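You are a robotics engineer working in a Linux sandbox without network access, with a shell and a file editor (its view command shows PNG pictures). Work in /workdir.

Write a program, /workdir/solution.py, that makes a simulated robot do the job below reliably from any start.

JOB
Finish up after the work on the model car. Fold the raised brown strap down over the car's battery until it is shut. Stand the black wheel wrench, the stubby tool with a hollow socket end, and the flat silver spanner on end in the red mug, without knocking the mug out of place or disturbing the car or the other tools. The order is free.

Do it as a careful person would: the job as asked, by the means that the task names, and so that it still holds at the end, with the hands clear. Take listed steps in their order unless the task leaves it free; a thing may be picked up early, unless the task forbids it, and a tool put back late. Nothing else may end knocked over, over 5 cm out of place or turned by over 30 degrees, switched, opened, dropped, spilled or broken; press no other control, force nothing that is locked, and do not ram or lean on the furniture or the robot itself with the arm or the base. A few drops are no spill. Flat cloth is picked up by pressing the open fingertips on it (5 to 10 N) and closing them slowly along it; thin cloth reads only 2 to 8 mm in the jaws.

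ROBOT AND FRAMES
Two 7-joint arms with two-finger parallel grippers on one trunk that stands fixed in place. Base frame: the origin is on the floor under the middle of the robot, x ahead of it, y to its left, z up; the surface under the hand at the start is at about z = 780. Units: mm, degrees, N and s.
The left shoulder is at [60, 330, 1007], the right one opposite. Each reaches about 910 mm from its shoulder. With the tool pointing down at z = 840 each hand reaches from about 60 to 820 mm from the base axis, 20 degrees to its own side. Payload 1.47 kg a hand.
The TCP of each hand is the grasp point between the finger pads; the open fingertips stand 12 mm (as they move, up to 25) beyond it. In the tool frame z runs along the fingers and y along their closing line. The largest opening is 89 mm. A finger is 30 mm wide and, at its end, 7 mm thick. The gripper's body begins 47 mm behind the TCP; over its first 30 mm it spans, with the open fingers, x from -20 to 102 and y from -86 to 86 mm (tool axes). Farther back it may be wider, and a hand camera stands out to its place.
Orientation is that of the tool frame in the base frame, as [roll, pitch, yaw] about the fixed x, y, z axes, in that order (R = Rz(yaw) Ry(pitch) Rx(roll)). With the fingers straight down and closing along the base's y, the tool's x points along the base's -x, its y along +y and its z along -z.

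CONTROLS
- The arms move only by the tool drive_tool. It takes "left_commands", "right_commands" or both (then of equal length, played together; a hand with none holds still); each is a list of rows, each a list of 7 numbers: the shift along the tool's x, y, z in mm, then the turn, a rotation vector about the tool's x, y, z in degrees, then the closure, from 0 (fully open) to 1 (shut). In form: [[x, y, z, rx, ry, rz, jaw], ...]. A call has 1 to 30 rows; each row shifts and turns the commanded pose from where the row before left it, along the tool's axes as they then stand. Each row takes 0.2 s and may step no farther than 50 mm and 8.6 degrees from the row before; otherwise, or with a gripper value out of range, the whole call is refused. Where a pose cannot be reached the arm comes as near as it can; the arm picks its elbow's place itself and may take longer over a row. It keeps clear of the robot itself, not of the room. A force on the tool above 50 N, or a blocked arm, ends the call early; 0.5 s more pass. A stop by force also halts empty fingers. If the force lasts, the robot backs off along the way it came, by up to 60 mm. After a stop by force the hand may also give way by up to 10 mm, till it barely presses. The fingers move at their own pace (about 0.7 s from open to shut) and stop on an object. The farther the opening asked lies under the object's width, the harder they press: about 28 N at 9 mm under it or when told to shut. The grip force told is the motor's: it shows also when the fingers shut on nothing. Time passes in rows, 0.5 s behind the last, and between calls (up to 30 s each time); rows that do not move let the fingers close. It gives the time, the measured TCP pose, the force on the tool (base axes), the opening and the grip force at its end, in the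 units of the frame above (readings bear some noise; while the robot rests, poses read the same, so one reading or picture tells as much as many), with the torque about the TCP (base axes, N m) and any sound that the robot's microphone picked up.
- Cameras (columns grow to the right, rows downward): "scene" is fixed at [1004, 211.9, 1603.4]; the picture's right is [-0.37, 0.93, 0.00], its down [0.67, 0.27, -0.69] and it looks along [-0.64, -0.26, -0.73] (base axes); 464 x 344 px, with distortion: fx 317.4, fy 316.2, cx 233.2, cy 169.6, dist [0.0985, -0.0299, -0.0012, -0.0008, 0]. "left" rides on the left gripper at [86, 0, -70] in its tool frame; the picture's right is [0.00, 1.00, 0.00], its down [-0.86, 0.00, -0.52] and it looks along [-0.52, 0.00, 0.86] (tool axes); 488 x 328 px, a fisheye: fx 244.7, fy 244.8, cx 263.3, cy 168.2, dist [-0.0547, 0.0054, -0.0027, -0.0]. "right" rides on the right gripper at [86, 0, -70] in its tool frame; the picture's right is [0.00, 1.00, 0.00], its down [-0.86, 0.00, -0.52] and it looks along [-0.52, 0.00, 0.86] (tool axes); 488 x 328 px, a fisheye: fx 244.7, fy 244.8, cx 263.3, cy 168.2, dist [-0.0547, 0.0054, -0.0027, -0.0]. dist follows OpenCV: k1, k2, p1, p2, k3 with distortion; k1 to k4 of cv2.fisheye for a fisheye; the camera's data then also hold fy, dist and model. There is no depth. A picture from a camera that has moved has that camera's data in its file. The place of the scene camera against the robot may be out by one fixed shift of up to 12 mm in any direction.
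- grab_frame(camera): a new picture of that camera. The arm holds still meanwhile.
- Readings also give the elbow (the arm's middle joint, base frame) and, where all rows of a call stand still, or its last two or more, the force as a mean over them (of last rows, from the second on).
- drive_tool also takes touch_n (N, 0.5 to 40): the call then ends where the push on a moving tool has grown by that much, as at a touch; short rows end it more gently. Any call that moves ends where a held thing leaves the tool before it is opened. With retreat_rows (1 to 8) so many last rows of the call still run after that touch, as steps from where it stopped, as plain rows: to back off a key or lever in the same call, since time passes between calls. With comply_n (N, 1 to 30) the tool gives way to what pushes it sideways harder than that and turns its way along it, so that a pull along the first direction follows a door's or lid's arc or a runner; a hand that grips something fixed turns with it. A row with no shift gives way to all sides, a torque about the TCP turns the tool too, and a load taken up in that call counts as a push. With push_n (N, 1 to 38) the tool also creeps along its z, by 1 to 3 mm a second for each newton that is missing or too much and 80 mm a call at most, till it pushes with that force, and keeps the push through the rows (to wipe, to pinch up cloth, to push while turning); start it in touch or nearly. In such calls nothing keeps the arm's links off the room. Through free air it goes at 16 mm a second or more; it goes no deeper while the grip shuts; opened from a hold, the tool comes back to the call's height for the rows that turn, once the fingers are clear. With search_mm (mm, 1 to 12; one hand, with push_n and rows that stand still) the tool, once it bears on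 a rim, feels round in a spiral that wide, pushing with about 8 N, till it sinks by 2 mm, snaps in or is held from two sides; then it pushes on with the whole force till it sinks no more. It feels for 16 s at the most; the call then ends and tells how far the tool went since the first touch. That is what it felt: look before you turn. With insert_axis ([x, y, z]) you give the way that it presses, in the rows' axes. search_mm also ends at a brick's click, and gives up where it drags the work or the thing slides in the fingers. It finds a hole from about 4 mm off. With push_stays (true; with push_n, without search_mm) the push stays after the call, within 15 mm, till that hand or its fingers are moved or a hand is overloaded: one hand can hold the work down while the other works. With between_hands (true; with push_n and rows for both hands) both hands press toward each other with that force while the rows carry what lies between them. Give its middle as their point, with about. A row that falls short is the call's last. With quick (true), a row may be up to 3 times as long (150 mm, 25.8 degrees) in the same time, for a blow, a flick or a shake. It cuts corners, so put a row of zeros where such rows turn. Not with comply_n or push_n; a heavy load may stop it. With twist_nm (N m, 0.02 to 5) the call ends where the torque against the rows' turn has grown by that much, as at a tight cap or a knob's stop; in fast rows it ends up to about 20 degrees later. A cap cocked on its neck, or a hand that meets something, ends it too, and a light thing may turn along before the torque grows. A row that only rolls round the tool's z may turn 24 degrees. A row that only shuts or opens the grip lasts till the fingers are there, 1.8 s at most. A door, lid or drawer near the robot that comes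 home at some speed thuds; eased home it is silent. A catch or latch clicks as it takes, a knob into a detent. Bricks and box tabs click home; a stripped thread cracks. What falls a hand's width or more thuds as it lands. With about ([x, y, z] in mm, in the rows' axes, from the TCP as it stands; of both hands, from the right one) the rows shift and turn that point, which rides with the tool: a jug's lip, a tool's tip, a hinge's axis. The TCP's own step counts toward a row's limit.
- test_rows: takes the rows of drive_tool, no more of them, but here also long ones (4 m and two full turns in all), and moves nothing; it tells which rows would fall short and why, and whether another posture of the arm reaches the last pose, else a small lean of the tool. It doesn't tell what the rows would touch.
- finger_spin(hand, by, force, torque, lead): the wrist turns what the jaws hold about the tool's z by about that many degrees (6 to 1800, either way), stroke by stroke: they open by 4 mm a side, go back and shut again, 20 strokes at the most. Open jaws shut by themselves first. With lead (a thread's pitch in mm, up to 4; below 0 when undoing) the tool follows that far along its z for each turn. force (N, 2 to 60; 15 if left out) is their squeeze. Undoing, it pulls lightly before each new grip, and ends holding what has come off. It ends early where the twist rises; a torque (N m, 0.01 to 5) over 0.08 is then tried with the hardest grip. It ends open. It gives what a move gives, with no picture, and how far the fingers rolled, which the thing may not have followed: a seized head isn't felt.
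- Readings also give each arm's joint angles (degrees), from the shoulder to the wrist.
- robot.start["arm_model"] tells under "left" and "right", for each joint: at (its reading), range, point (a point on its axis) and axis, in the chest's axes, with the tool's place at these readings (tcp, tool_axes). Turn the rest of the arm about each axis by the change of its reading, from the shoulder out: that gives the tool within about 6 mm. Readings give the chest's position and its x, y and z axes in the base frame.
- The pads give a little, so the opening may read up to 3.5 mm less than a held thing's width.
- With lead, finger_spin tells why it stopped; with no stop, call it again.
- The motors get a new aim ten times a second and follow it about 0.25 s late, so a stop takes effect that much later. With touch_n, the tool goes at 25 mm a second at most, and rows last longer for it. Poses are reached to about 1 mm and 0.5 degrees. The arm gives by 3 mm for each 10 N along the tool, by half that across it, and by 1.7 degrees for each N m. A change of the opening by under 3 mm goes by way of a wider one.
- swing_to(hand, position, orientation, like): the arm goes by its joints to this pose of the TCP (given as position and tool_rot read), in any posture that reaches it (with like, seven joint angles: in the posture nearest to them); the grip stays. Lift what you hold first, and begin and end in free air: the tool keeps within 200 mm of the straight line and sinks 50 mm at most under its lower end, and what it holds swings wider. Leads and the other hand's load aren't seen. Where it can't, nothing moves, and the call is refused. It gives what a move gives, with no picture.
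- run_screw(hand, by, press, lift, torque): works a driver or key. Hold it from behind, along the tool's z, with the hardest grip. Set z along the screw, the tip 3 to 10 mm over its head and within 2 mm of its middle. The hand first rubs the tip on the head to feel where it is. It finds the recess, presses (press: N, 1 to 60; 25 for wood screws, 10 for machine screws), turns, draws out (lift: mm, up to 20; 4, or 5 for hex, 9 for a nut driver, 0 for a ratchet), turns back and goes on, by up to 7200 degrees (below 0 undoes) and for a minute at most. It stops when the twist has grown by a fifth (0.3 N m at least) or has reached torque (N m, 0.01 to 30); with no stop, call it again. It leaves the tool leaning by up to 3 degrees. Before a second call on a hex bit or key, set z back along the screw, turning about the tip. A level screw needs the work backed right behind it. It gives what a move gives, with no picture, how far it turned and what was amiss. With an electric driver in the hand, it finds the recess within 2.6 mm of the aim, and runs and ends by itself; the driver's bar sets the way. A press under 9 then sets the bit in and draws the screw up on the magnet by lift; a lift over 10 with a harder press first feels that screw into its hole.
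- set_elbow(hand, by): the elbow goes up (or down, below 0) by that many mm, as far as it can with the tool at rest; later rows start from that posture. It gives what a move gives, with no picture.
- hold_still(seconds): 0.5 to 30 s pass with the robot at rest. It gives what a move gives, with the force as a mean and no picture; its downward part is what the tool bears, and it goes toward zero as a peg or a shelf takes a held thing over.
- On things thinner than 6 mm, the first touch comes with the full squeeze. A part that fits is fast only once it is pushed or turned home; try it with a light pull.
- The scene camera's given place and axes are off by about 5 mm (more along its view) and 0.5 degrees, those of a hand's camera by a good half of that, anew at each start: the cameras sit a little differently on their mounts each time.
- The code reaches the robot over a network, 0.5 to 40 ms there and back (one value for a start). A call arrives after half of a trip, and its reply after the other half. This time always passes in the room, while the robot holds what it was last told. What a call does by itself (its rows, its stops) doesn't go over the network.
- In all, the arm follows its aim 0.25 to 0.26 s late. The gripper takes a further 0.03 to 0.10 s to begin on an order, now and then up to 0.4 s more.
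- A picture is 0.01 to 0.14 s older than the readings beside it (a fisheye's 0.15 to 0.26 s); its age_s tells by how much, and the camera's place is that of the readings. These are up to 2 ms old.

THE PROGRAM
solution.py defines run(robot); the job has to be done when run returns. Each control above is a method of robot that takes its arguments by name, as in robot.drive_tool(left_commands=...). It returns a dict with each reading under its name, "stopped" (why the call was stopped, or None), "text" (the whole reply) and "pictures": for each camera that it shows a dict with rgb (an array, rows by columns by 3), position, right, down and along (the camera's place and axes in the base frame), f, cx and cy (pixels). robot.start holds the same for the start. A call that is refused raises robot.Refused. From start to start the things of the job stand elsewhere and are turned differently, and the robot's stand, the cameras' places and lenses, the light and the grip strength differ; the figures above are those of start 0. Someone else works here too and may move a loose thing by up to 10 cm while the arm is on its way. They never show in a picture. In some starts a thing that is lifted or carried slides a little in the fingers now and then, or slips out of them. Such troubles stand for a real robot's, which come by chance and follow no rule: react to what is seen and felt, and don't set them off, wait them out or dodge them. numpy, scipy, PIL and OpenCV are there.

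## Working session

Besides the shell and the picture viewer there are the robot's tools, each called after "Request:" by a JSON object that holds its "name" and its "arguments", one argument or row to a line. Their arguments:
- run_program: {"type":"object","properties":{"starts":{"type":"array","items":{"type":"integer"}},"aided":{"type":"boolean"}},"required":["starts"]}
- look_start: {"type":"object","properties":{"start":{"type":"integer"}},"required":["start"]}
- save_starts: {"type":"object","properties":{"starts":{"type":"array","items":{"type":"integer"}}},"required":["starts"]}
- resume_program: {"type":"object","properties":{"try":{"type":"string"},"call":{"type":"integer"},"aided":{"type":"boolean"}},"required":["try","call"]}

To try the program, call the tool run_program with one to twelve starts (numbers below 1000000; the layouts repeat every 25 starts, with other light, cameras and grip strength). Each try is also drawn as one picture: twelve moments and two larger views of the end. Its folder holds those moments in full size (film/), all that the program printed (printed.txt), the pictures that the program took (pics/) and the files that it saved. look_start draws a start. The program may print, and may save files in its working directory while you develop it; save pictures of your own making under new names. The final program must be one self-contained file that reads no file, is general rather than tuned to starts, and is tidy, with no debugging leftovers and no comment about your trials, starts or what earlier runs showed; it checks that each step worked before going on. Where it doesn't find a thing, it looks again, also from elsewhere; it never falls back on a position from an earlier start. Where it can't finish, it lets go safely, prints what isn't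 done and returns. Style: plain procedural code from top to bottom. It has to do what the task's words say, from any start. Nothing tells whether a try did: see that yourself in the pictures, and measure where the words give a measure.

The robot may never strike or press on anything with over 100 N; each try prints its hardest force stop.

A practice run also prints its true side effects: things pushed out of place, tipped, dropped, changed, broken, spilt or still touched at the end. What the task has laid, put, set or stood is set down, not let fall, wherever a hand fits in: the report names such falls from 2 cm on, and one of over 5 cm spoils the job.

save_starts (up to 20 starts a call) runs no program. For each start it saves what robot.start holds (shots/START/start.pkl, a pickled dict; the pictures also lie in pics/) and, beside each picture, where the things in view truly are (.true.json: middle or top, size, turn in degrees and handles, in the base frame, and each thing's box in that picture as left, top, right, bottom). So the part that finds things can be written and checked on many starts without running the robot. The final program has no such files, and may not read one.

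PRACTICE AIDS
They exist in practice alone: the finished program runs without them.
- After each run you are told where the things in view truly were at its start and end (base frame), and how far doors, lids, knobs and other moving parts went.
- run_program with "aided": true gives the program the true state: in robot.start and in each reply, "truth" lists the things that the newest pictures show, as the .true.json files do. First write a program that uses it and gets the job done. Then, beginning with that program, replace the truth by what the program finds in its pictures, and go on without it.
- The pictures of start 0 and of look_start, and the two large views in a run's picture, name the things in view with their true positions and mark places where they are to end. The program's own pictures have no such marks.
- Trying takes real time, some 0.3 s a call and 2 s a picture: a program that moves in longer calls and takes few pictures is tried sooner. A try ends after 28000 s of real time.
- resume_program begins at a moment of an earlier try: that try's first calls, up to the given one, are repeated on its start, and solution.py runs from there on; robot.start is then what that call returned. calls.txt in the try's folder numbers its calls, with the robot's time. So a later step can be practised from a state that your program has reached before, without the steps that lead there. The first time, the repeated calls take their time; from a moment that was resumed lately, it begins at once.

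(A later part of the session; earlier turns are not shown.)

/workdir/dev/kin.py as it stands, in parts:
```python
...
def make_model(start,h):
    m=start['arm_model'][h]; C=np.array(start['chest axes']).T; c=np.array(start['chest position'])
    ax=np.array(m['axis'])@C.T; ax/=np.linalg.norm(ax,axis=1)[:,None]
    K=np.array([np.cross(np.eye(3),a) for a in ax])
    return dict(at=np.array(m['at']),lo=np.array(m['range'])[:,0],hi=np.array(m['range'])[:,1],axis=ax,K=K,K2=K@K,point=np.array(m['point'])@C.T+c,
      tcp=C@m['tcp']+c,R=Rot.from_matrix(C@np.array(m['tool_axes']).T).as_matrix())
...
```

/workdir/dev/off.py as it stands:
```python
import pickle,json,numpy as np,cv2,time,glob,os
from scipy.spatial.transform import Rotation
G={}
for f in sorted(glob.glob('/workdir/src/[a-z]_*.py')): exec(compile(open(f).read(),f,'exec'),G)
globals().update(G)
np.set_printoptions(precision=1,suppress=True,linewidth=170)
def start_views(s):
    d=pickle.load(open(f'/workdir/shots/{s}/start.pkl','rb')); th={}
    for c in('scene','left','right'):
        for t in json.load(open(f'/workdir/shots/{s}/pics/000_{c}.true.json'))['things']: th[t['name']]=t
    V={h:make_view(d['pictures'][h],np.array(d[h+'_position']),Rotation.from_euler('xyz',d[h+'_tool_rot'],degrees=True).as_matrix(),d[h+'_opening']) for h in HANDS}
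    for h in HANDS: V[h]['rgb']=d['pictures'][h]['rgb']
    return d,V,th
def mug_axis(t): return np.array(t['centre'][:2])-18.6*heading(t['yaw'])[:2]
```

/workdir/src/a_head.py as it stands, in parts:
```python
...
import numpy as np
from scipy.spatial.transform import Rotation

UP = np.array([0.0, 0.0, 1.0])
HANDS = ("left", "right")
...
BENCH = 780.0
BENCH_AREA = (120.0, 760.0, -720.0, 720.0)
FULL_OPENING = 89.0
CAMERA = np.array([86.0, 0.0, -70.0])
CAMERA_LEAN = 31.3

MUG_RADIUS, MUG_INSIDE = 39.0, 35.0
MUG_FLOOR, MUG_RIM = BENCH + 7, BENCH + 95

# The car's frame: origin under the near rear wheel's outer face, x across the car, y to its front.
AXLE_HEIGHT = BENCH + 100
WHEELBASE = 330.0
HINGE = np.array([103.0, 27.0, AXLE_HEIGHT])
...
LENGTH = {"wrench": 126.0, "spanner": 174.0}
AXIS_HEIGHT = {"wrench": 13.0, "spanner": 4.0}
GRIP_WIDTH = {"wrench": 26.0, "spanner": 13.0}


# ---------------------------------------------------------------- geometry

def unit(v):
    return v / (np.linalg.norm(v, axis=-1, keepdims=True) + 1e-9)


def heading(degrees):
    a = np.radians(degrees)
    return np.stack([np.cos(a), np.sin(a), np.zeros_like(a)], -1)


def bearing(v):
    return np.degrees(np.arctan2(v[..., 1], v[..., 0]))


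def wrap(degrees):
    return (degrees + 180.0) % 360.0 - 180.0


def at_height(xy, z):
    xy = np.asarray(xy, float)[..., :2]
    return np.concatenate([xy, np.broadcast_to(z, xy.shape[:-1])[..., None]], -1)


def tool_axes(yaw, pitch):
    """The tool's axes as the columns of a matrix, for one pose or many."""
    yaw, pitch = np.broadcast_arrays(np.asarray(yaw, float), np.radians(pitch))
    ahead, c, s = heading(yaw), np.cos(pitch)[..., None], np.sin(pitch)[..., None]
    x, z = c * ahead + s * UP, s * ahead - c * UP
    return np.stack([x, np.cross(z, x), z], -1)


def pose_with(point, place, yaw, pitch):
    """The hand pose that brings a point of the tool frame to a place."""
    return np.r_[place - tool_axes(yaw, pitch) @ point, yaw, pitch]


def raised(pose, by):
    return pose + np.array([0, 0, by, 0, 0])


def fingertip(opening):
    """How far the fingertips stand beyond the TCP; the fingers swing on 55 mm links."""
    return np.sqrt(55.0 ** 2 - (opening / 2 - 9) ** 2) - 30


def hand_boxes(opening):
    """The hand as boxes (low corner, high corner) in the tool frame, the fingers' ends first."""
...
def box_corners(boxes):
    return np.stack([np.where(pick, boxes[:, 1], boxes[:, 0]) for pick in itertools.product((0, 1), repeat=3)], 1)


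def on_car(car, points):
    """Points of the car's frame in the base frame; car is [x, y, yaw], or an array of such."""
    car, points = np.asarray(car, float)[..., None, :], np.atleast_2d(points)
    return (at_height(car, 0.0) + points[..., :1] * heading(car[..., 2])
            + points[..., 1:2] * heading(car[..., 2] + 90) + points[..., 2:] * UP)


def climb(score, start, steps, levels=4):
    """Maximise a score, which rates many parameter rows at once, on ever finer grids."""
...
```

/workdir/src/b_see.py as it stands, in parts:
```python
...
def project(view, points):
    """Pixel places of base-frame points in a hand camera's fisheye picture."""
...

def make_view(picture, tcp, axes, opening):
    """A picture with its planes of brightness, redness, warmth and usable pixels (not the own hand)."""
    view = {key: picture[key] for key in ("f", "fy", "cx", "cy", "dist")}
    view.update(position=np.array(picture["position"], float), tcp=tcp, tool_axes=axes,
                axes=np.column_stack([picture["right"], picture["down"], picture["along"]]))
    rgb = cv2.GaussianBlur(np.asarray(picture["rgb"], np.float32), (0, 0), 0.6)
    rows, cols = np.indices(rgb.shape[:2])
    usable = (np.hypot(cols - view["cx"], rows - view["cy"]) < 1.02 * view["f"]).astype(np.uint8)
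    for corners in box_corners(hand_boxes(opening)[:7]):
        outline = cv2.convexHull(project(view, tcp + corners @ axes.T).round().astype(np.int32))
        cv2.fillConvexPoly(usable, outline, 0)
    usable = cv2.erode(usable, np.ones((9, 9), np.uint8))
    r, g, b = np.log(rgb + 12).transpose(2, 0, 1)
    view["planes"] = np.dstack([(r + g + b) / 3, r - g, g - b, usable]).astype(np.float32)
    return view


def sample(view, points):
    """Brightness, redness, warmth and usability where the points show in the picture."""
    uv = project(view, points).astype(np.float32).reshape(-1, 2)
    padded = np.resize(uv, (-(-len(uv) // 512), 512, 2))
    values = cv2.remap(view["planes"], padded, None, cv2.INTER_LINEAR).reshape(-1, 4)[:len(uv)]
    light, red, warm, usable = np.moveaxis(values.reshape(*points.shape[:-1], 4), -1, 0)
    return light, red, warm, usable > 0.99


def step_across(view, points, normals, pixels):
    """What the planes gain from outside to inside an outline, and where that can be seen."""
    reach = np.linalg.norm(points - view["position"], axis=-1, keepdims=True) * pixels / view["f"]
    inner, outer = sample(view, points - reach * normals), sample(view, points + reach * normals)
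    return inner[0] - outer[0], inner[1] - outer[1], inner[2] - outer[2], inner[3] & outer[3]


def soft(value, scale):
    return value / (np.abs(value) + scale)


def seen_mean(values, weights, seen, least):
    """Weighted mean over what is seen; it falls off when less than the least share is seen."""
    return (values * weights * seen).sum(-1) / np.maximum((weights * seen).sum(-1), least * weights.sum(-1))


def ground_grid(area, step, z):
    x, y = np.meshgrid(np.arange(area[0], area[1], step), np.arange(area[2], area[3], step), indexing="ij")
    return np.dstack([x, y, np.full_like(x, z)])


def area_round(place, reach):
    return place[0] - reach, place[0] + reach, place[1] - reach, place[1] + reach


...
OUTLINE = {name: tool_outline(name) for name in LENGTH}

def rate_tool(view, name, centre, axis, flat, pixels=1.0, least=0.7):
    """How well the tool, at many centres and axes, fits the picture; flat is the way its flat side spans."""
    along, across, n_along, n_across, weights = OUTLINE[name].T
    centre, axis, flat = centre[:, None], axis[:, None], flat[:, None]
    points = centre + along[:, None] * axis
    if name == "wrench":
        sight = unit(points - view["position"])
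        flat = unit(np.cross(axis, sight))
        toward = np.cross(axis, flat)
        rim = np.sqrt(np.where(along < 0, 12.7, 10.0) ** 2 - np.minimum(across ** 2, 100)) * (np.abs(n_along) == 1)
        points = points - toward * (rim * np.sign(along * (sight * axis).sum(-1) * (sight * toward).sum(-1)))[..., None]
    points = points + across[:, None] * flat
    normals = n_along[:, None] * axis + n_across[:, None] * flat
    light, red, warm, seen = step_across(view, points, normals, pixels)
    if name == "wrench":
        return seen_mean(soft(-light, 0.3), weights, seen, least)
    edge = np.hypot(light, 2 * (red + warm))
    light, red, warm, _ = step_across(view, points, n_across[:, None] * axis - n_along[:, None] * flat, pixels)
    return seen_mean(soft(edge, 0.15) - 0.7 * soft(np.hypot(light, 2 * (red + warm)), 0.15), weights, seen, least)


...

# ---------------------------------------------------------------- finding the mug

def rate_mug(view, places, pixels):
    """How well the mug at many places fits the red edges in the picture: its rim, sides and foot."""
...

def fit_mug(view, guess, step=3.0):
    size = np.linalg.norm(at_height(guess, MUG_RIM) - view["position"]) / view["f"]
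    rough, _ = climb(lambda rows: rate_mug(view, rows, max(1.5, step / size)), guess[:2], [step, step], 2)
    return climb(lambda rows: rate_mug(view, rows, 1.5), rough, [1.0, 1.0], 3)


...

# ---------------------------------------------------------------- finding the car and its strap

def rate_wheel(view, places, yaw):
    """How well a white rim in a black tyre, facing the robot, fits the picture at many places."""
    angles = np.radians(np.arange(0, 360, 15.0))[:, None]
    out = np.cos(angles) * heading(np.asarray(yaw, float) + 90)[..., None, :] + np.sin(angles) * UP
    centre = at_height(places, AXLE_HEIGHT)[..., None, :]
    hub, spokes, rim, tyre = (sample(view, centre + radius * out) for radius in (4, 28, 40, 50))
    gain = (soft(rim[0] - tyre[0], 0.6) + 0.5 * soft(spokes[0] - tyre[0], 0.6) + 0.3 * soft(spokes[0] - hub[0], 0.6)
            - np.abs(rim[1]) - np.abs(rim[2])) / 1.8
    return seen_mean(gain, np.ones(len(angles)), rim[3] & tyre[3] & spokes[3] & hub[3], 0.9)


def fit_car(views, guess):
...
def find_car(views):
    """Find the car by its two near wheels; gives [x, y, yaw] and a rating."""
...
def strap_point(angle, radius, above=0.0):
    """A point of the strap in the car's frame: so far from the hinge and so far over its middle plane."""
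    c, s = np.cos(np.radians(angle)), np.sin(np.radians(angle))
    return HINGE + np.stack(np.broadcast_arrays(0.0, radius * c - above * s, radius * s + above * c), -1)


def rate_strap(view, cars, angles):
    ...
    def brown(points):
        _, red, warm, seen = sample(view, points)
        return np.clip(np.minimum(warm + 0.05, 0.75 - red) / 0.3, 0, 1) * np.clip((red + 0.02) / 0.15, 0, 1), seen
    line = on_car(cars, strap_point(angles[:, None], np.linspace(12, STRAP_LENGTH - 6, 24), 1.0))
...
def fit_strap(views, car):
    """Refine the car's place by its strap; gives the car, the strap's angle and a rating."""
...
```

```bash
cd /workdir; python3 - <<'E'
import re
p='src/b_see.py'; s=open(p).read()
a=s.index('def make_view'); b=s.index('def sample')
s=s[:a]+'''def make_view(picture, tcp, axes, opening, cast=None):
    """A picture as planes of brightness, redness and warmth (against the bench's colour) and of usable pixels."""
    view = {key: picture[key] for key in ("f", "fy", "cx", "cy", "dist")}
    view.update(position=np.array(picture["position"], float), tcp=tcp, tool_axes=axes,
                axes=np.column_stack([picture["right"], picture["down"], picture["along"]]))
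    rgb = cv2.GaussianBlur(np.asarray(picture["rgb"], np.float32), (0, 0), 0.6)
    rows, cols = np.indices(rgb.shape[:2])
    usable = (np.hypot(cols - view["cx"], rows - view["cy"]) < 1.02 * view["f"]).astype(np.uint8)
    for corners in box_corners(hand_boxes(opening)[:7]):
        outline = cv2.convexHull(project(view, tcp + corners @ axes.T).round().astype(np.int32))
        cv2.fillConvexPoly(usable, outline, 0)
    usable = cv2.erode(usable, np.ones((9, 9), np.uint8))
    r, g, b = np.log(rgb + 12).transpose(2, 0, 1)
    view["planes"] = np.dstack([(r + g + b) / 3, r - g, g - b, usable]).astype(np.float32)
    if cast is None:
        _, red, warm, seen = sample(view, ground_grid((250.0, 480.0, -450.0, 450.0), 10.0, BENCH))
        cast = np.array([np.median(red[seen]), np.median(warm[seen])])
    view["planes"][..., 1:3] -= cast
    view["cast"] = cast
    return view


'''+s[b:]
a=s.index('def rate_tool'); b=s.index('# ---------------------------------------------------------------- finding the mug')
s=s[:a]+'''def rate_tool(view, name, centre, axis, flat, pixels, least, mug=None):
    """How well the tool fits the picture at many centres and axes; flat is the way its width spans.

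    With a mug, what its wall hides is left out.
    """
    along, across, n_along, n_across, weights = OUTLINE[name].T
    centre, axis, flat = centre[:, None], axis[:, None], flat[:, None]
    points = centre + along[:, None] * axis
    if name == "wrench":
        sight = unit(points - view["position"])
        flat = unit(np.cross(axis, sight))
        depth = np.cross(axis, flat)
        bulge = np.sqrt(np.where(along < 0, 12.7, 10.0) ** 2 - np.minimum(across ** 2, 100)) * (np.abs(n_along) == 1)
        points = points - depth * (bulge * np.sign(along * (sight * axis).sum(-1) * (sight * depth).sum(-1)))[..., None]
    points = points + across[:, None] * flat
    light, red, warm, seen = step_across(view, points, n_along[:, None] * axis + n_across[:, None] * flat, pixels)
    if mug is not None:
        ray = view["position"] - points
        mouth = points + ray * (MUG_RIM - points[..., 2:]) / ray[..., 2:]
        seen &= (points[..., 2] > MUG_RIM) | (np.linalg.norm(mouth[..., :2] - mug, axis=-1) < MUG_INSIDE)
    if name == "wrench":
        return seen_mean(soft(-light, 0.3), weights, seen, least)
    edge = np.hypot(light, 2 * (red + warm))
    light, red, warm, _ = step_across(view, points, n_across[:, None] * axis - n_along[:, None] * flat, pixels)
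    return seen_mean(soft(edge, 0.15) - 0.7 * soft(np.hypot(light, 2 * (red + warm)), 0.15), weights, seen, least)


def pixel_size(view, place):
    return np.linalg.norm(place - view["position"]) / view["f"]


def colour_suits(view, name, place):
    """1 if the colour within the outline suits the lying tool (black, or bare metal), down to 0 if not."""
    middle = at_height(place, BENCH + AXIS_HEIGHT[name]) + np.linspace(-55, 55, 23)[:, None, None] * heading(place[2])
    across = np.linspace(-1, 1, 5)[:, None] * heading(place[2] + 90)
    light, red, warm, seen = sample(view, middle + across * (9 if name == "wrench" else 3))
    beside, _, _, beside_seen = sample(view, middle + across[[0, -1]] * 28)
    seen = seen.all(1)
    if seen.sum() < 8 or not beside_seen.any():
        return 0.0
    ground = np.median(beside[beside_seen])
    plain = (np.abs(np.median(red, 1) - 0.05) < 0.3) & (np.abs(np.median(warm, 1)) < 0.38)
    suits = plain & (light.min(1) < ground - 0.4 if name == "wrench" else light.max(1) > ground - 0.8)
    return float(np.clip((suits[seen].mean() - 0.4) / 0.4, 0, 1))


def fit_lying(view, name, guess):
    """Refine [x, y, yaw] of a tool that lies on the bench; gives it with its rating."""
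    def rate(rows, pixels):
        return rate_tool(view, name, at_height(rows, BENCH + AXIS_HEIGHT[name]), heading(rows[:, 2]),
                         heading(rows[:, 2] + 90), pixels, 0.7)
    wide = max(1.2, 2.5 / pixel_size(view, at_height(guess, BENCH)))
    rough, _ = climb(lambda rows: rate(rows, wide), guess, [2.0, 2.0, 1.5], 1)
    place, rating = climb(lambda rows: rate(rows, 1.2), rough, [1.0, 1.0, 0.7], 2)
    return place, rating * colour_suits(view, name, place)


def find_tool(view, name, area, car):
    """Search an area, but for the car, for a lying tool's outline at every turn; gives [x, y, yaw] and a rating."""
    step, margin = 2.5, 38
    grid = ground_grid(np.array(area) + np.array([-1, 1, -1, 1]) * step * margin, step, BENCH + AXIS_HEIGHT[name])
    light, red, warm, seen = sample(view, grid)
    seen = cv2.erode(seen.astype(np.uint8), np.ones((5, 5), np.uint8))
    slopes = [np.gradient(cv2.GaussianBlur(plane, (0, 0), 0.7)) for plane in (light, 2 * (red + warm))]
    if name == "wrench":
        field = (slopes[0][0] + 1j * slopes[0][1]) / (np.hypot(*slopes[0]) + 0.1)
    else:
        field = sum((gx + 1j * gy) ** 2 for gx, gy in slopes) / (sum(gx * gx + gy * gy for gx, gy in slopes) + 0.002)
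    shape = [fft.next_fast_len(n) for n in seen.shape]
    spectrum = fft.fft2((field * seen).astype(np.complex64), shape)
    outline = np.vstack([OUTLINE[name], OUTLINE[name] * [-1, 1, -1, 1, 1]])
    best, turn = np.full(seen.shape, -np.inf), np.zeros(seen.shape)
    for yaw in np.arange(0.0, 180.0, 3.0):
        spin = np.exp(1j * np.radians(yaw))
        cells = (outline[:, 0] + 1j * outline[:, 1]) * spin / step
        normals = ((outline[:, 2] + 1j * outline[:, 3]) * spin) ** (1 if name == "wrench" else 2)
        kernel = np.zeros(shape, np.complex64)
        np.add.at(kernel, (cells.real.round().astype(int), cells.imag.round().astype(int)), normals * outline[:, 4])
        rates = fft.ifft2(spectrum * fft.fft2(kernel).conj()).real[:seen.shape[0], :seen.shape[1]]
        turn[rates > best], best = yaw, np.maximum(best, rates)
    best[:margin] = best[-margin:] = best[:, :margin] = best[:, -margin:] = -np.inf
    if car is not None:
        offset = grid - at_height(car, 0.0)
        best[(offset @ heading(car[2]) > 30) & (np.abs(offset @ heading(car[2] + 90) - WHEELBASE / 2) < 330)] = -np.inf
    found = [fit_lying(view, name, [*grid[i, j, :2], turn[i, j] + flip])
             for i, j in peaks(best, 4, 8) for flip in (0, 180)]
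    return max(found, key=lambda item: item[1])


def find_clutter(view, name, place):
    """Spheres for whatever else lies on the bench round a tool."""
    grid = ground_grid(area_round(place, 200), 2.0, BENCH + 8)
    light, red, warm, seen = sample(view, grid)
    differs = np.zeros(seen.shape)
    for plane, offset, weight in ((light, 0.0, 1.0), (red, 2.0, 1.5), (warm, 2.0, 1.5)):
        plane = np.where(seen, plane, np.median(plane[seen]))
        ground = cv2.medianBlur(np.clip((plane + offset) * 45, 0, 255).astype(np.uint8), 41) / 45 - offset
        differs += (weight * (plane - ground)) ** 2
    solid = cv2.morphologyEx((differs > 0.33 ** 2).astype(np.uint8), cv2.MORPH_OPEN, np.ones((5, 5), np.uint8))
    points = grid[::3, ::3][solid[::3, ::3] > 0]
    away = segment_distance(points[:, :2], *lying_ends(name, place)[:, :2])
    points = points[(away > 21) & (away < 90)]
    return np.c_[points + 4 * UP, np.full(len(points), 4.0)]


def lying_ends(name, place):
    return at_height(place, BENCH + AXIS_HEIGHT[name]) + np.array([[-0.5], [0.5]]) * LENGTH[name] * heading(place[2])


def held_line(held, fits):
    """Free end and axis of the held tool in the tool frame, for fits of [reach, rise, angle, side]."""
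    fits = np.asarray(fits, float)
    c, s, zero = np.cos(np.radians(fits[..., 2])), np.sin(np.radians(fits[..., 2])), np.zeros_like(fits[..., 2])
    axis, rise = np.stack([c, zero, s], -1), np.stack([s, zero, -c], -1)
    return held["grip"] + fits[..., :1] * axis + fits[..., 1:2] * rise + fits[..., 3:] * [0, 1, 0], axis


def fit_held(view, held, turns):
    """Measure how the tool sits in the fingers, trying the given turns from its last angle."""
    name, last = held["name"], held["fit"]

    def rate(fits, pixels):
        tip, axis = held_line(held, fits)
        centre = view["tcp"] + (tip - axis * LENGTH[name] / 2) @ view["tool_axes"].T
        flat = np.tile(view["tool_axes"][:, 1], (len(fits), 1))
        rates = rate_tool(view, name, centre, held["end"] * axis @ view["tool_axes"].T, flat, pixels, 0.4)
        return rates - 0.01 * np.log1p(((fits - last) / [6, 1.5, 3, 3]) ** 2).sum(1)
    slides = np.arange(-45.0, LENGTH[name] + 6 - last[0], 3.0)
    grid = last + np.array(list(itertools.product(slides, [0], turns, [-3, -1.5, 0, 1.5, 3])))
    rough, _ = climb(lambda fits: rate(fits, 3.0), grid[np.argmax(rate(grid, 4.0))], [2.0, 2.0, 2.0, 0.8], 1)
    return climb(lambda fits: rate(fits, 1.5), rough, [1.0, 1.0, 1.0, 0.4], 2)


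def fit_standing(views, name, mug):
    """Find a tool that stands in the mug; gives its foot and top, and a rating."""
    room = MUG_INSIDE - AXIS_HEIGHT[name] + 2

    def line(rows):
        foot = at_height(mug + rows[:, :2], MUG_FLOOR + 2)
        return foot, unit(at_height(mug + rows[:, 2:4], MUG_RIM) - foot)

    def rate(rows, end, roll, pixels):
        foot, axis = line(rows)
        flat = unit(np.cross(axis, heading(roll)))
        rates = [rate_tool(view, name, foot + axis * LENGTH[name] / 2, end * axis, flat, pixels, 0.55, mug)
                 for view in views]
        outside = np.maximum(np.linalg.norm(rows.reshape(-1, 2, 2), axis=2) - room, 0).sum(1)
        return np.mean(rates, 0) - 0.03 * outside
    ring = heading(np.arange(0, 360, 15.0))[:, :2] * (room - 3)
    spots = np.vstack([[[0, 0]], ring[::4] / 2, ring[::2]])
    rows = np.array([[*foot, *mouth] for foot in spots for mouth in np.vstack([ring, spots[:7]])])
    kinds = [(end, roll) for end in (1, -1) for roll in ((0.0,) if name == "wrench" else (0.0, 60.0, 120.0))]
    rates = np.array([rate(rows, *kind, 3.5) for kind in kinds])
    found = []
    for k in np.argsort(-rates.max(1))[:2]:
        rough, _ = climb(lambda r: rate(r, *kinds[k], 2.5), rows[np.argmax(rates[k])], [4.0, 4.0, 2.0, 2.0], 1)
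        found.append(climb(lambda r: rate(r, *kinds[k], 1.3), rough, [2.0, 2.0, 1.0, 1.0], 1))
    best, rating = max(found, key=lambda item: item[1])
    foot, axis = line(best[None])
    return np.vstack([foot, foot + axis * (LENGTH[name] - 2)]), rating


'''+s[b:]
a=s.index('def fit_mug'); b=s.index('# ---------------------------------------------------------------- finding the car')
s=s[:a]+'''def fit_mug(view, guess):
    wide = max(1.5, 3.0 / pixel_size(view, at_height(guess, MUG_RIM)))
    rough, _ = climb(lambda rows: rate_mug(view, rows, wide), guess[:2], [3.0, 3.0], 2)
    return climb(lambda rows: rate_mug(view, rows, 1.5), rough, [1.0, 1.0], 3)


def find_mug(view, area):
    """Search an area for the mug; gives the place of its axis and a rating."""
    grid = ground_grid(area, 5.0, MUG_RIM)
    near_red = np.zeros(grid.shape[:2], np.uint8)
    for drop in (0, 45):
        _, red, _, seen = sample(view, grid - drop * UP)
        near_red |= (red > 0.45) & seen
    near_red = cv2.dilate(near_red, np.ones((25, 25), np.uint8)) > 0
    rates = np.full(near_red.shape, -1.0)
    if near_red.any():
        wide = max(2.0, 3.5 / pixel_size(view, grid[near_red].mean(0)))
        rates[near_red] = rate_mug(view, grid[near_red], wide)
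    return max((fit_mug(view, grid[i, j]) for i, j in peaks(rates, 3, 3)), key=lambda item: item[1])


def handle_free(view, mug):
    """For each of HANDLE_WAYS, whether the picture shows that the mug's handle does not point that way."""
    points = at_height(mug, 0.0) + heading(HANDLE_WAYS)[:, None] * HANDLE_ARC[:, :1] + HANDLE_ARC[:, 1:] * UP
    sight = unit(points - view["position"])
    aside = unit(np.cross(sight, UP))
    _, red, _, seen = sample(view, points + np.array([-7, 0, 7])[:, None, None, None] * aside)
    wall = at_height(mug, 0.0) + np.linspace(BENCH, MUG_RIM, 6)[:, None, None, None] * UP - view["position"]
    hidden = (np.linalg.norm(np.cross(wall, sight), axis=-1) < MUG_RADIUS + 2).any(0)
    return (seen.all(0) & ~hidden & (red.max(0) < 0.3)).sum(1) >= 2


'''+s[b:]
s=s.replace("return np.clip(np.minimum(warm + 0.05, 0.75 - red) / 0.3, 0, 1) * np.clip((red + 0.02) / 0.15, 0, 1), seen","return np.clip(np.minimum(warm - 0.1, 0.9 - red) / 0.3, 0, 1) * np.clip((red - 0.12) / 0.15, 0, 1), seen")
s=s.replace("- np.abs(rim[1]) - np.abs(rim[2])) / 1.8","- np.abs(rim[1] - 0.12) - np.abs(rim[2] - 0.12)) / 1.8")
open(p,'w').write(s)
p='src/a_head.py'; s=open(p).read()
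s=s.replace("from scipy.spatial.transform","from scipy import fft\nfrom scipy.spatial.transform")
s=s.replace("CAMERA_LEAN = 31.3\n","")
s=s.replace("MUG_FLOOR, MUG_RIM = BENCH + 7, BENCH + 95\n","""MUG_FLOOR, MUG_RIM = BENCH + 7, BENCH + 95
HANDLE_WAYS = np.arange(0.0, 360.0, 10.0)
HANDLE_ARC = np.array([[52, 78], [65, 71], [72, 56], [66, 39], [52, 29]]) + [0, BENCH]
""")
s=s.replace("def tool_axes(",'''def segment_distance(points, a, b):
    share = np.clip((points - a) @ (b - a) / ((b - a) @ (b - a) + 1e-9), 0, 1)
    return np.linalg.norm(points - a - share[..., None] * (b - a), axis=-1)


def tool_axes(''')
open(p,'w').write(s)
E
cat > src/c_plan.py <<'E'


# ---------------------------------------------------------------- the arm's model

def arm_model(start, hand):
    given, chest = start["arm_model"][hand], np.array(start["chest axes"]).T
    axes = unit(np.array(given["axis"]) @ chest.T)
    limits = np.array(given["range"], float)
    limits[3], limits[5] = np.clip(limits[3], 12, 164), np.clip(limits[5], -70, 155)
    return {"at": np.array(given["at"]), "limits": limits, "axes": axes,
            "skew": np.array([np.cross(np.eye(3), axis) for axis in axes]),
            "points": np.array(given["point"]) @ chest.T + start["chest position"],
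            "tcp": chest @ given["tcp"] + start["chest position"],
            "tool": Rotation.from_matrix(chest @ np.array(given["tool_axes"]).T).as_matrix()}


def forward(model, joints):
    """TCP, tool axes, and a point and the direction of each joint's axis, for rows of joint angles."""
    turns = np.radians(joints - model["at"])[..., None, None]
    spin, shift = np.tile(np.eye(3), (len(joints), 1, 1)), np.zeros((len(joints), 3))
    points, axes = [], []
    for j, skew in enumerate(model["skew"]):
        points.append(spin @ model["points"][j] + shift)
        axes.append(spin @ model["axes"][j])
        spin = spin @ (np.eye(3) + np.sin(turns[:, j]) * skew + (1 - np.cos(turns[:, j])) * (skew @ skew))
        shift = points[-1] - spin @ model["points"][j]
    return spin @ model["tcp"] + shift, spin @ model["tool"], np.stack(points, 1), np.stack(axes, 1)


def solve(model, joints, poses, rounds):
    """Joint angles near the given ones for rows of hand poses, and by how much they miss."""
    goal = tool_axes(poses[:, 3], poses[:, 4])
    for _ in range(rounds):
        tcp, tool, points, axes = forward(model, joints)
        error = np.c_[(poses[:, :3] - tcp) / 300, Rotation.from_matrix(goal @ tool.transpose(0, 2, 1)).as_rotvec()]
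        effect = np.concatenate([np.cross(axes, tcp[:, None] - points) / 300, axes], 2)
        change = (effect @ np.linalg.solve(effect.transpose(0, 2, 1) @ effect + 1e-3 * np.eye(6), error[..., None]))
        change = np.degrees(change[..., 0])
        joints = joints + change / np.maximum(1, np.abs(change).max(1, keepdims=True) / 20)
    return joints, 300 * np.linalg.norm(error, axis=1)


def postures(model, poses, swivels):
    """Elbow-up joint angles for rows of hand poses, with the elbow swung aside by about the given angles."""
    joints = np.tile([0.0, 0.0, 0.0, 90.0, 0.0, 90.0, 0.0], (len(poses), 1))
    joints[:, 0] = bearing(poses[:, :3] - model["points"][0]) * np.sign(model["axes"][0, 2]) - 0.7 * swivels
    joints[:, 2] = swivels
    _, tool, _, axes = forward(model, joints)
    joints[:, 6] = wrap(poses[:, 3] - bearing(tool[:, :, 0])) * np.sign(axes[:, 6, 2])
    for share, rounds in ((0.0, 12), (0.25, 3), (0.5, 3), (0.75, 3), (1.0, 5)):
        joints, _ = solve(model, joints, poses * [1, 1, 1, 1, share], rounds)
    joints[:, ::2] = wrap(joints[:, ::2])
    return joints


def arm_spheres(model, joints):
    """Spheres [x, y, z, radius] for the upper arm, the forearm and the wrist."""
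    tcp, tool, points, axes = forward(model, joints)
    back = axes[:, 4] * np.sign(((points[:, 3] - points[:, 4]) * axes[:, 4]).sum(1, keepdims=True))
    parts = [((points[:, 1] + points[:, 2]) / 2, 70), (points[:, 3], 75)]
    parts += [(points[:, 4] + length * back, 58) for length in (0, 80, 160, 240)]
    parts += [(tcp - length * tool[:, :, 2], 47) for length in (170, 215, 260)]
    return np.stack([np.c_[centre, np.full(len(centre), radius)] for centre, radius in parts], 1)


# ---------------------------------------------------------------- what is in the way

def spheres_along(a, b, radius):
    count = max(2, int(np.linalg.norm(np.subtract(b, a)) / max(0.7 * radius, 5)) + 1)
    return np.c_[np.linspace(a, b, count), np.full(count, float(radius))]


def car_spheres(car, whole):
    """The car's wheels, posts, aerial and leads; the whole car also has its deck and its strap."""
    ring = np.array([[23, 36 * np.cos(a), AXLE_HEIGHT + 36 * np.sin(a), 27] for a in np.radians(range(0, 360, 30))])
    parts = [ring, ring + [0, WHEELBASE, 0, 0]]
    bars = [([52, -58, 170], [230, -58, 170], 18), ([145, 95, 135], [145, 35, 275], 8),
            ([91, 174, 105], [105, 178, 150], 7), ([105, 178, 150], [150, 190, 150], 7),
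            ([110, 245, 110], [190, 245, 110], 35), ([70, 420, 150], [220, 420, 150], 30)]
    if whole:
        bars += [([115, -80, 75], [115, 470, 75], 50), ([60, 440, 75], [220, 440, 75], 50),
                 ([103, 27, 100], [103, 100, 225], 14)]
    parts += [spheres_along(np.add(a, BENCH * UP), np.add(b, BENCH * UP), radius) for a, b, radius in bars]
    parts = np.vstack(parts)
    return np.c_[on_car(car, parts[:, :3]), parts[:, 3]]


def mug_spheres(scene):
    """The mug's wall, its handle wherever that may point, and the tools that stand in it."""
    centre = at_height(scene["mug"], 0.0)
    ring = centre + (MUG_RADIUS - 2) * heading(np.arange(0, 360, 7.5))
    parts = [np.c_[ring + (MUG_RIM - 2) * UP, np.full(len(ring), 2.5)],
             spheres_along(centre + (BENCH + 15) * UP, centre + (MUG_RIM - MUG_RADIUS - 3) * UP, MUG_RADIUS + 2)]
    for way in HANDLE_WAYS[~scene["handle free"]]:
        parts.append(np.c_[centre + heading(way) * HANDLE_ARC[:, :1] + HANDLE_ARC[:, 1:] * UP, np.full(5, 9.0)])
    for name, ends in scene["standing"].items():
        foot, top = centre + ends
        parts.append(spheres_along(foot, top - 6 * unit(top - foot), 13.5 if name == "wrench" else 11))
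    return np.vstack(parts)


def obstacles(job, hand, but=None, whole_car=True):
    """Spheres for all that this hand must keep clear of, the rest of the robot included."""
    scene, other = job["scene"], HANDS[hand == "left"]
    tcp, tool = measured(job, other)
    parts = [arm_spheres(job["models"][other], joints_of(job, other)[None])[0],
             spheres_along(tcp - 30 * tool[:, 2], tcp - 110 * tool[:, 2], 105)]
    for model in job["models"].values():
        parts.append(spheres_along(model["points"][0] - 250 * UP, model["points"][0] + 20 * UP, 75))
    if scene["car"] is not None:
        parts.append(car_spheres(scene["car"], whole_car))
    if scene["mug"] is not None:
        parts.append(mug_spheres(scene))
    parts += [spheres_along(*lying_ends(name, place), 13) for name, place in scene["lying"].items() if name != but]
    return np.vstack(parts)


def hand_gaps(poses, boxes, spheres):
    """For rows of hand poses, the least gap between the hand's boxes and the spheres."""
    gaps = np.full(len(poses), 100.0)
    if len(spheres):
        local = (spheres[:, :3] - poses[:, None, :3]) @ tool_axes(poses[:, 3], poses[:, 4])
        for low, high in boxes:
            beyond = np.maximum(np.maximum(low - local, local - high), 0)
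            gaps = np.minimum(gaps, (np.sqrt((beyond * beyond).sum(-1)) - spheres[:, 3]).min(1))
    return gaps


def held_boxes(held):
    tip, axis = held_line(held, held["fit"])
    centres = tip - np.linspace(10, LENGTH[held["name"]] - 10, 7)[:, None] * axis
    return np.stack([centres - 14, centres + 14], 1)


def rate_paths(model, joints, paths, boxes, spheres):
    """Follow many hand paths from the given joint angles.

    Gives for each its least gap (mm), its least room to a joint's limit (degrees; below 0 if the arm
    cannot follow) and how far its busiest joint turns.
    """
    gap, room, travel = np.full(len(paths), 100.0), np.full(len(paths), 180.0), np.zeros_like(joints)
    corners = box_corners(boxes[4:]).reshape(-1, 3)
    for poses in paths.transpose(1, 0, 2):
        moved, miss = solve(model, joints, poses, 5)
        travel, joints = travel + np.abs(moved - joints), moved
        spare = np.minimum(joints - model["limits"][:, 0], model["limits"][:, 1] - joints).min(1)
        room = np.minimum(room, np.where(miss < 3, spare, -miss))
        arm = arm_spheres(model, joints)[:, 2:]
        apart = np.linalg.norm(arm[:, :, None, :3] - spheres[:, :3], axis=-1) - arm[..., 3:] - spheres[:, 3]
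        lowest = poses[:, 2] + (tool_axes(poses[:, 3], poses[:, 4])[:, 2] @ corners.T).min(1)
        gap = np.min([gap, apart.min((1, 2)), (arm[..., 2] - arm[..., 3]).min(1) - BENCH, lowest - BENCH,
                      hand_gaps(poses, boxes, spheres)], 0)
    return gap, room, travel.max(1)


def merit(gap, room, travel):
    """One figure for a path: more is better, and below 0 it cannot be used."""
    good = 2 + np.minimum(gap, 20) / 20 + np.minimum(room, 20) / 20 - travel / 300
    return np.where((gap > 4) & (room > 2), good, -100.0)


def between(corners, count):
    """Paths with so many poses for each leg through rows of corner poses, given as (path, corner, 5)."""
    corners = np.asarray(corners, float)
    shares = np.arange(1, count + 1)[:, None] / count
    legs = [corners[:, k, None] + shares * (corners[:, k + 1] - corners[:, k])[:, None]
            for k in range(corners.shape[1] - 1)]
    return np.concatenate([corners[:, :1]] + legs, 1)


def rate_ways(job, hand, ways, boxes, spheres, swivels=(-50, -25, 0, 25, 50)):
    """The merit of each way (a list of corner poses), and the joint angles that it is best begun with."""
    model, count = job["models"][hand], len(swivels)
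    paths = np.repeat(between(ways, 3), count, 0)
    swivels = np.tile(np.array(swivels, float), len(ways))
    joints = postures(model, paths[:, 0], swivels)
    merits = (merit(*rate_paths(model, joints, paths, boxes, spheres)) - np.abs(swivels) / 250).reshape(-1, count)
    return merits.max(1), joints.reshape(-1, count, 7)[np.arange(len(ways)), merits.argmax(1)]


# ---------------------------------------------------------------- planning the grip and the stand

def nominal_hold(name, end, tilt):
    """How a tool sits in fingers that took it off the bench leaning by tilt; end is the end left free."""
    up = np.array([np.sin(np.radians(tilt)), 0, -np.cos(np.radians(tilt))])
    grip = np.array([-15.0, 0, fingertip(GRIP_WIDTH[name])]) + (AXIS_HEIGHT[name] - TIP_LIFT) * up
    return {"name": name, "end": end, "grip": grip, "fit": np.array([REACH[name, end], 0.0, tilt, 0.0])}


def grip_pose(held, place):
    """The hand pose in which the tool, lying at that place, sits in the fingers as given."""
    free_end = lying_ends(held["name"], place)[(held["end"] + 1) // 2]
    return pose_with(held_line(held, held["fit"])[0], free_end, place[2] + 90 - 90 * held["end"], held["fit"][2])


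def upright_pose(held, foot, yaw, lean=0.0):
    """The hand pose that holds the tool on end with its foot at a place, its top leaning toward the hand."""
    return pose_with(held_line(held, held["fit"])[0], foot, yaw, held["fit"][2] - 90 - lean)


def entry_height(scene):
    return max([MUG_RIM] + [ends[1, 2] for ends in scene["standing"].values()]) + 22


def mug_look_pose(scene, held, yaw):
    """A pose from which the camera sees into the mug, past the held tool."""
    camera = at_height(scene["mug"], 0.0) + 65 * heading(yaw) + 45 * heading(yaw + 90)
    pose = pose_with(CAMERA, camera, yaw, -8.0)
    pose[2] = entry_height(scene) + 10 - (tool_axes(yaw, -8.0) @ held_line(held, held["fit"])[0])[2] + 25
    return pose


def stand_merits(job, hand, held):
    """For each of STAND_YAWS, how well the arm can look into the mug and stand the tool in it."""
    scene, ways = job["scene"], []
    for yaw in STAND_YAWS:
        down = upright_pose(held, at_height(scene["mug"], MUG_FLOOR + 10), yaw, MOST_LEAN[held["name"]])
        ways.append([mug_look_pose(scene, held, yaw), upright_pose(held, at_height(scene["mug"], entry_height(scene)), yaw),
                     down, backed_off(down)])
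    spheres = obstacles(job, hand, but=held["name"])
    spheres = spheres[np.linalg.norm(spheres[:, :2] - scene["mug"], axis=1) > MUG_RADIUS + 5]
    return rate_ways(job, hand, ways, hand_boxes(RELEASE_OPENING), spheres, (0,))[0]


def backed_off(pose):
    return pose - np.r_[65 * tool_axes(pose[3], pose[4])[:, 2], 0, 0]


def best_spot(scene, held, yaw):
    """Where in the mug (from its axis) the tool's foot goes, for this yaw; gives the spot, the lean and a merit."""
    name = held["name"]
    spots = ground_grid((-26, 27, -26, 27), 2.0, 0.0).reshape(-1, 3)[:, :2]
    spots = spots[np.linalg.norm(spots, axis=1) < MUG_INSIDE - AXIS_HEIGHT[name] - 3]
    half = FOOT_WIDTH[name, held["end"]] / 2 - AXIS_HEIGHT[name]
    section = spots[:, None] + np.linspace(-half, half, 3)[:, None] * heading(yaw + 90)[:2]
    to_wall = MUG_INSIDE - AXIS_HEIGHT[name] - np.linalg.norm(section, axis=-1).max(1)
    gap = to_wall
    for other, ends in scene["standing"].items():
        gap = np.minimum(gap, segment_distance(section, *ends[:, :2]).min(1) - AXIS_HEIGHT[other] - AXIS_HEIGHT[name])
    ahead, aside = spots @ heading(yaw)[:2], spots @ heading(yaw + 90)[:2]
    to_rim = np.sqrt(np.maximum((MUG_INSIDE - 3) ** 2 - (np.abs(aside) + 6) ** 2, 0)) - ahead - 4
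    leans = np.clip(np.degrees(np.arctan2(to_rim, MUG_RIM - MUG_FLOOR)), 0, MOST_LEAN[name])
    poses = np.array([upright_pose(held, at_height(scene["mug"] + spot, MUG_FLOOR), yaw, lean)
                      for spot, lean in zip(spots, leans)])
    hand_gap = hand_gaps(poses, hand_boxes(RELEASE_OPENING), mug_spheres(scene))
    merits = np.minimum(gap, 6) / 3 + np.minimum(hand_gap, 8) / 4
    if scene["standing"]:
        merits += np.minimum(gap, 12) / 8 + np.minimum(ahead, 14) / 30 - np.abs(aside) / 30
    else:
        merits += spots @ scene["far side"] / 20 - np.abs(to_wall - 6) / 4
    merits = np.where((gap > 1) & (hand_gap > 0.5), merits, merits - 100)
    return spots[np.argmax(merits)], leans[np.argmax(merits)], merits.max()


def plan_stand(job, hand, held):
    """The yaws from which the held tool can be stood in the mug, the best first, with their merits."""
    merits = stand_merits(job, hand, held)
    safe = np.minimum(merits, np.minimum(np.roll(merits, 1), np.roll(merits, -1)))
    found = [(yaw, own + 0.3 * max(around, 0) + best_spot(job["scene"], held, yaw)[2])
             for yaw, own, around in zip(STAND_YAWS, merits, safe) if own > 0]
    return sorted([item for item in found if item[1] > -50], key=lambda item: -item[1])


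def plan_grips(job, name, clutter):
    """The ways to take a lying tool so that it can then be stood in the mug, the best first."""
    place, plans = job["scene"]["lying"][name], []
    holds = [nominal_hold(name, end, tilt) for end in (1, -1) for tilt in TILTS]
    poses = np.array([grip_pose(held, place) for held in holds])
    openings = [GRIP_WIDTH[name] + spare for spare in (20, 10)]
    finger_gaps = np.array([hand_gaps(poses, hand_boxes(opening), clutter) for opening in openings])
    for hand in HANDS:
        ways = [[raised(pose, LOOK_LIFT), raised(pose, 60), pose] for pose in poses]
        merits, joints = rate_ways(job, hand, ways, hand_boxes(openings[0]), obstacles(job, hand, but=name))
        for k in np.flatnonzero(merits > 0):
            narrow = int(finger_gaps[0, k] < 4)
            worth = (merits[k] + np.clip(finger_gaps[narrow, k], -4, 6) / 4 - 0.3 * narrow
                     - abs(holds[k]["fit"][2] - TILTS[0]) / 25 + 0.2 * (holds[k]["end"] == -1)
                     - job["setbacks"].count((name, hand, holds[k]["end"])))
            plans.append({"hand": hand, "held": holds[k], "opening": openings[narrow], "joints": joints[k],
                          "merit": worth})
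    return sorted(plans, key=lambda plan: -plan["merit"])


def plan_carry(job, hand, held, goal):
    """A way for the hand, with the held tool, from where it is to a pose; None if there is none."""
    model, start = job["models"][hand], pose_of(job, hand)
    shoulder, shares = model["points"][0], np.linspace(0, 1, 17)
    spans = np.linalg.norm(np.array([start[:2], goal[:2]]) - shoulder[:2], axis=1)
    first = bearing(start[:3] - shoulder)
    sweep, paths = wrap(bearing(goal[:3] - shoulder) - first), []
    for lift, extra, lead in itertools.product((0, 50, 100), (0, 360, -360), (0.0, 0.15, -0.15)):
        path = np.tile(start, (len(shares), 1))
        path[:, :2] = shoulder[:2] + np.interp(shares, [0, 1], spans)[:, None] * heading(first + sweep * shares)[:, :2]
        path[:, 2] = start[2] + (goal[2] - start[2]) * shares + lift * np.minimum(4 * shares, 1) * (1 - shares)
        path[:, 3] = start[3] + (wrap(goal[3] - start[3]) + extra) * shares
        path[:, 4] = start[4] + (goal[4] - start[4]) * (shares + lead * np.sin(np.pi * shares))
        paths.append(path)
    paths = np.array(paths)
    boxes = np.concatenate([hand_boxes(GRIP_WIDTH[held["name"]]), held_boxes(held)])
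    joints = np.tile(joints_of(job, hand), (len(paths), 1))
    gap, room, travel = rate_paths(model, joints, paths[:, 1:], boxes, obstacles(job, hand, but=held["name"]))
    merits = merit(gap - 8, room + 6, travel) - paths[:, :, 2].mean(1) / 1000
    return [paths[k, 1:] for k in np.argsort(-merits)[:3] if merits[k] > -50]


def plan_strap(job, angle):
    """The ways for a shut hand to lay the strap down, the best first."""
    car, plans = job["scene"]["car"], []
    tips = [strap_point(angle, PUSH_RADIUS, 30) + 70 * UP, strap_point(angle, PUSH_RADIUS, 30)]
    tips += [strap_point(a, PUSH_RADIUS, 5 + 7 * np.sin(np.radians(a))) for a in np.linspace(max(angle, 6), 6, 6)]
    tips = on_car(car, tips + [strap_point(0, PUSH_RADIUS, 3)]) - 2 * heading(car[2])
    corner = np.array([15.0, 0, fingertip(0)])
    styles = list(itertools.product((180, 168, 192), (-35, -25, -45, -55)))
    ways = np.array([[pose_with(corner, tip, car[2] + yaw, pitch) for tip in tips] for yaw, pitch in styles])
    ways = np.concatenate([ways[:, :1] + np.r_[-110 * heading(car[2])[:2], 40, 0, 0], ways], 1)
    for hand in HANDS:
        merits, joints = rate_ways(job, hand, ways, hand_boxes(0), obstacles(job, hand, whole_car=False), (-25, 0, 25))
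        plans += [{"hand": hand, "way": ways[k], "joints": joints[k],
                   "merit": merits[k] - abs(yaw - 180) / 60 - abs(pitch + 35) / 60 - 0.5 * (hand != job["last hand"])}
                  for k, (yaw, pitch) in enumerate(styles) if merits[k] > 0]
    return sorted(plans, key=lambda plan: -plan["merit"])
E
python3 - <<'E'
p='/workdir/src/a_head.py'; s=open(p).read()
s=s.replace('''GRIP_WIDTH = {"wrench": 26.0, "spanner": 13.0}
''','''GRIP_WIDTH = {"wrench": 26.0, "spanner": 13.0}
MOST_LEAN = {"wrench": 0.0, "spanner": 12.0}
# By the end that is left free and goes into the mug: how far from it the fingers grip, and its width.
REACH = {("wrench", -1): 110.0, ("wrench", 1): 112.0, ("spanner", -1): 129.0, ("spanner", 1): 136.0}
FOOT_WIDTH = {("wrench", -1): 26.0, ("wrench", 1): 26.0, ("spanner", -1): 22.0, ("spanner", 1): 29.0}

TILTS = (45.0, 37.0, 53.0, 29.0)
STAND_YAWS = np.arange(0.0, 360.0, 15.0)
TIP_LIFT = 1.0
LOOK_LIFT = 240.0
RELEASE_OPENING = 40.0
PUSH_RADIUS = 105.0
TRAVEL_HEIGHT = BENCH + 270
PARK = {"left": np.array([300.0, 490.0, BENCH + 400, 150.0, 0.0]),
        "right": np.array([300.0, -490.0, BENCH + 400, 210.0, 0.0])}

# The least ratings at which a thing counts as seen.
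SEEN = {"wrench": 0.48, "spanner": 0.36, "mug": 0.3, "car": 0.35, "strap": 0.3}
SEEN_HELD = {"wrench": 0.3, "spanner": 0.15}
SEEN_STANDING = {"wrench": 0.4, "spanner": 0.25}


class Setback(Exception):
    """A step did not work; the job goes on by looking again."""
''')
open(p,'w').write(s)
E
cat > src/d_act.py <<'E'


# ---------------------------------------------------------------- moving and looking

def measured(job, hand):
    reading = job["reading"]
    return (np.array(reading[hand + "_position"], float),
            Rotation.from_euler("xyz", reading[hand + "_tool_rot"], degrees=True).as_matrix())


def joints_of(job, hand):
    return np.array(job["reading"][hand + "_joint angles"], float)


def opening_of(job, hand):
    return job["reading"][hand + "_opening"]


def pose_of(job, hand):
    """The pose that the hand was last told."""
    tcp, axes = job["aim"][hand]
    return np.r_[tcp, bearing(axes[:, 1]) + 90, np.degrees(np.arctan2(axes[2, 0], -axes[2, 2]))]


def note_aim(job, hand, poses):
    """Note which of the told poses the hand has come to; gives whether it is at one of them."""
    tcp, axes = measured(job, hand)
    told = tool_axes(poses[:, 3], poses[:, 4])
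    turned = np.degrees(Rotation.from_matrix(axes.T @ told).magnitude())
    miss = np.linalg.norm(poses[:, :3] - tcp, axis=1) + 2 * turned
    k = np.argmin(miss)
    job["aim"][hand] = (poses[k, :3], told[k]) if miss[k] < 5 else (tcp, axes)
    return miss[k] < 9


def steps_along(job, hand, way, mm, degrees):
    """The poses, and the rows of drive_tool, that lead the hand through a list of poses."""
    poses = [pose_of(job, hand)]
    way = np.array(way, float)
    way[:, 3] += 360 * np.round((poses[0][3] - way[0, 3]) / 360)
    for pose in way:
        change = pose - poses[-1]
        count = int(max(np.linalg.norm(change[:3]) / mm, np.linalg.norm(change[3:]) / degrees)) + 1
        poses += list(np.linspace(poses[-1], pose, count + 1)[1:])
    rows, (tcp, axes) = [], job["aim"][hand]
    for pose in poses[1:]:
        ahead = tool_axes(pose[3], pose[4])
        turn = Rotation.from_matrix(axes.T @ ahead).as_rotvec(degrees=True)
        rows.append(np.r_[axes.T @ (pose[:3] - tcp), turn, job["closure"][hand]].tolist())
        tcp, axes = pose[:3], ahead
    return np.array(poses), rows


def can_follow(job, hand, way):
    _, rows = steps_along(job, hand, way, 400, 30)
    return hand + " hand would fall short" not in job["robot"].test_rows(**{hand + "_commands": rows[:30]})


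def drive(job, hand, way, mm=35.0, degrees=7.0, touch=None):
    """Move the hand through a list of poses; gives whether a touch of the given force ended the move."""
    poses, rows = steps_along(job, hand, way, mm, degrees)
    options = {"touch_n": touch} if touch else {}
    for first in range(0, len(rows), 30):
        job["reading"] = job["robot"].drive_tool(**{hand + "_commands": rows[first:first + 30]}, **options)
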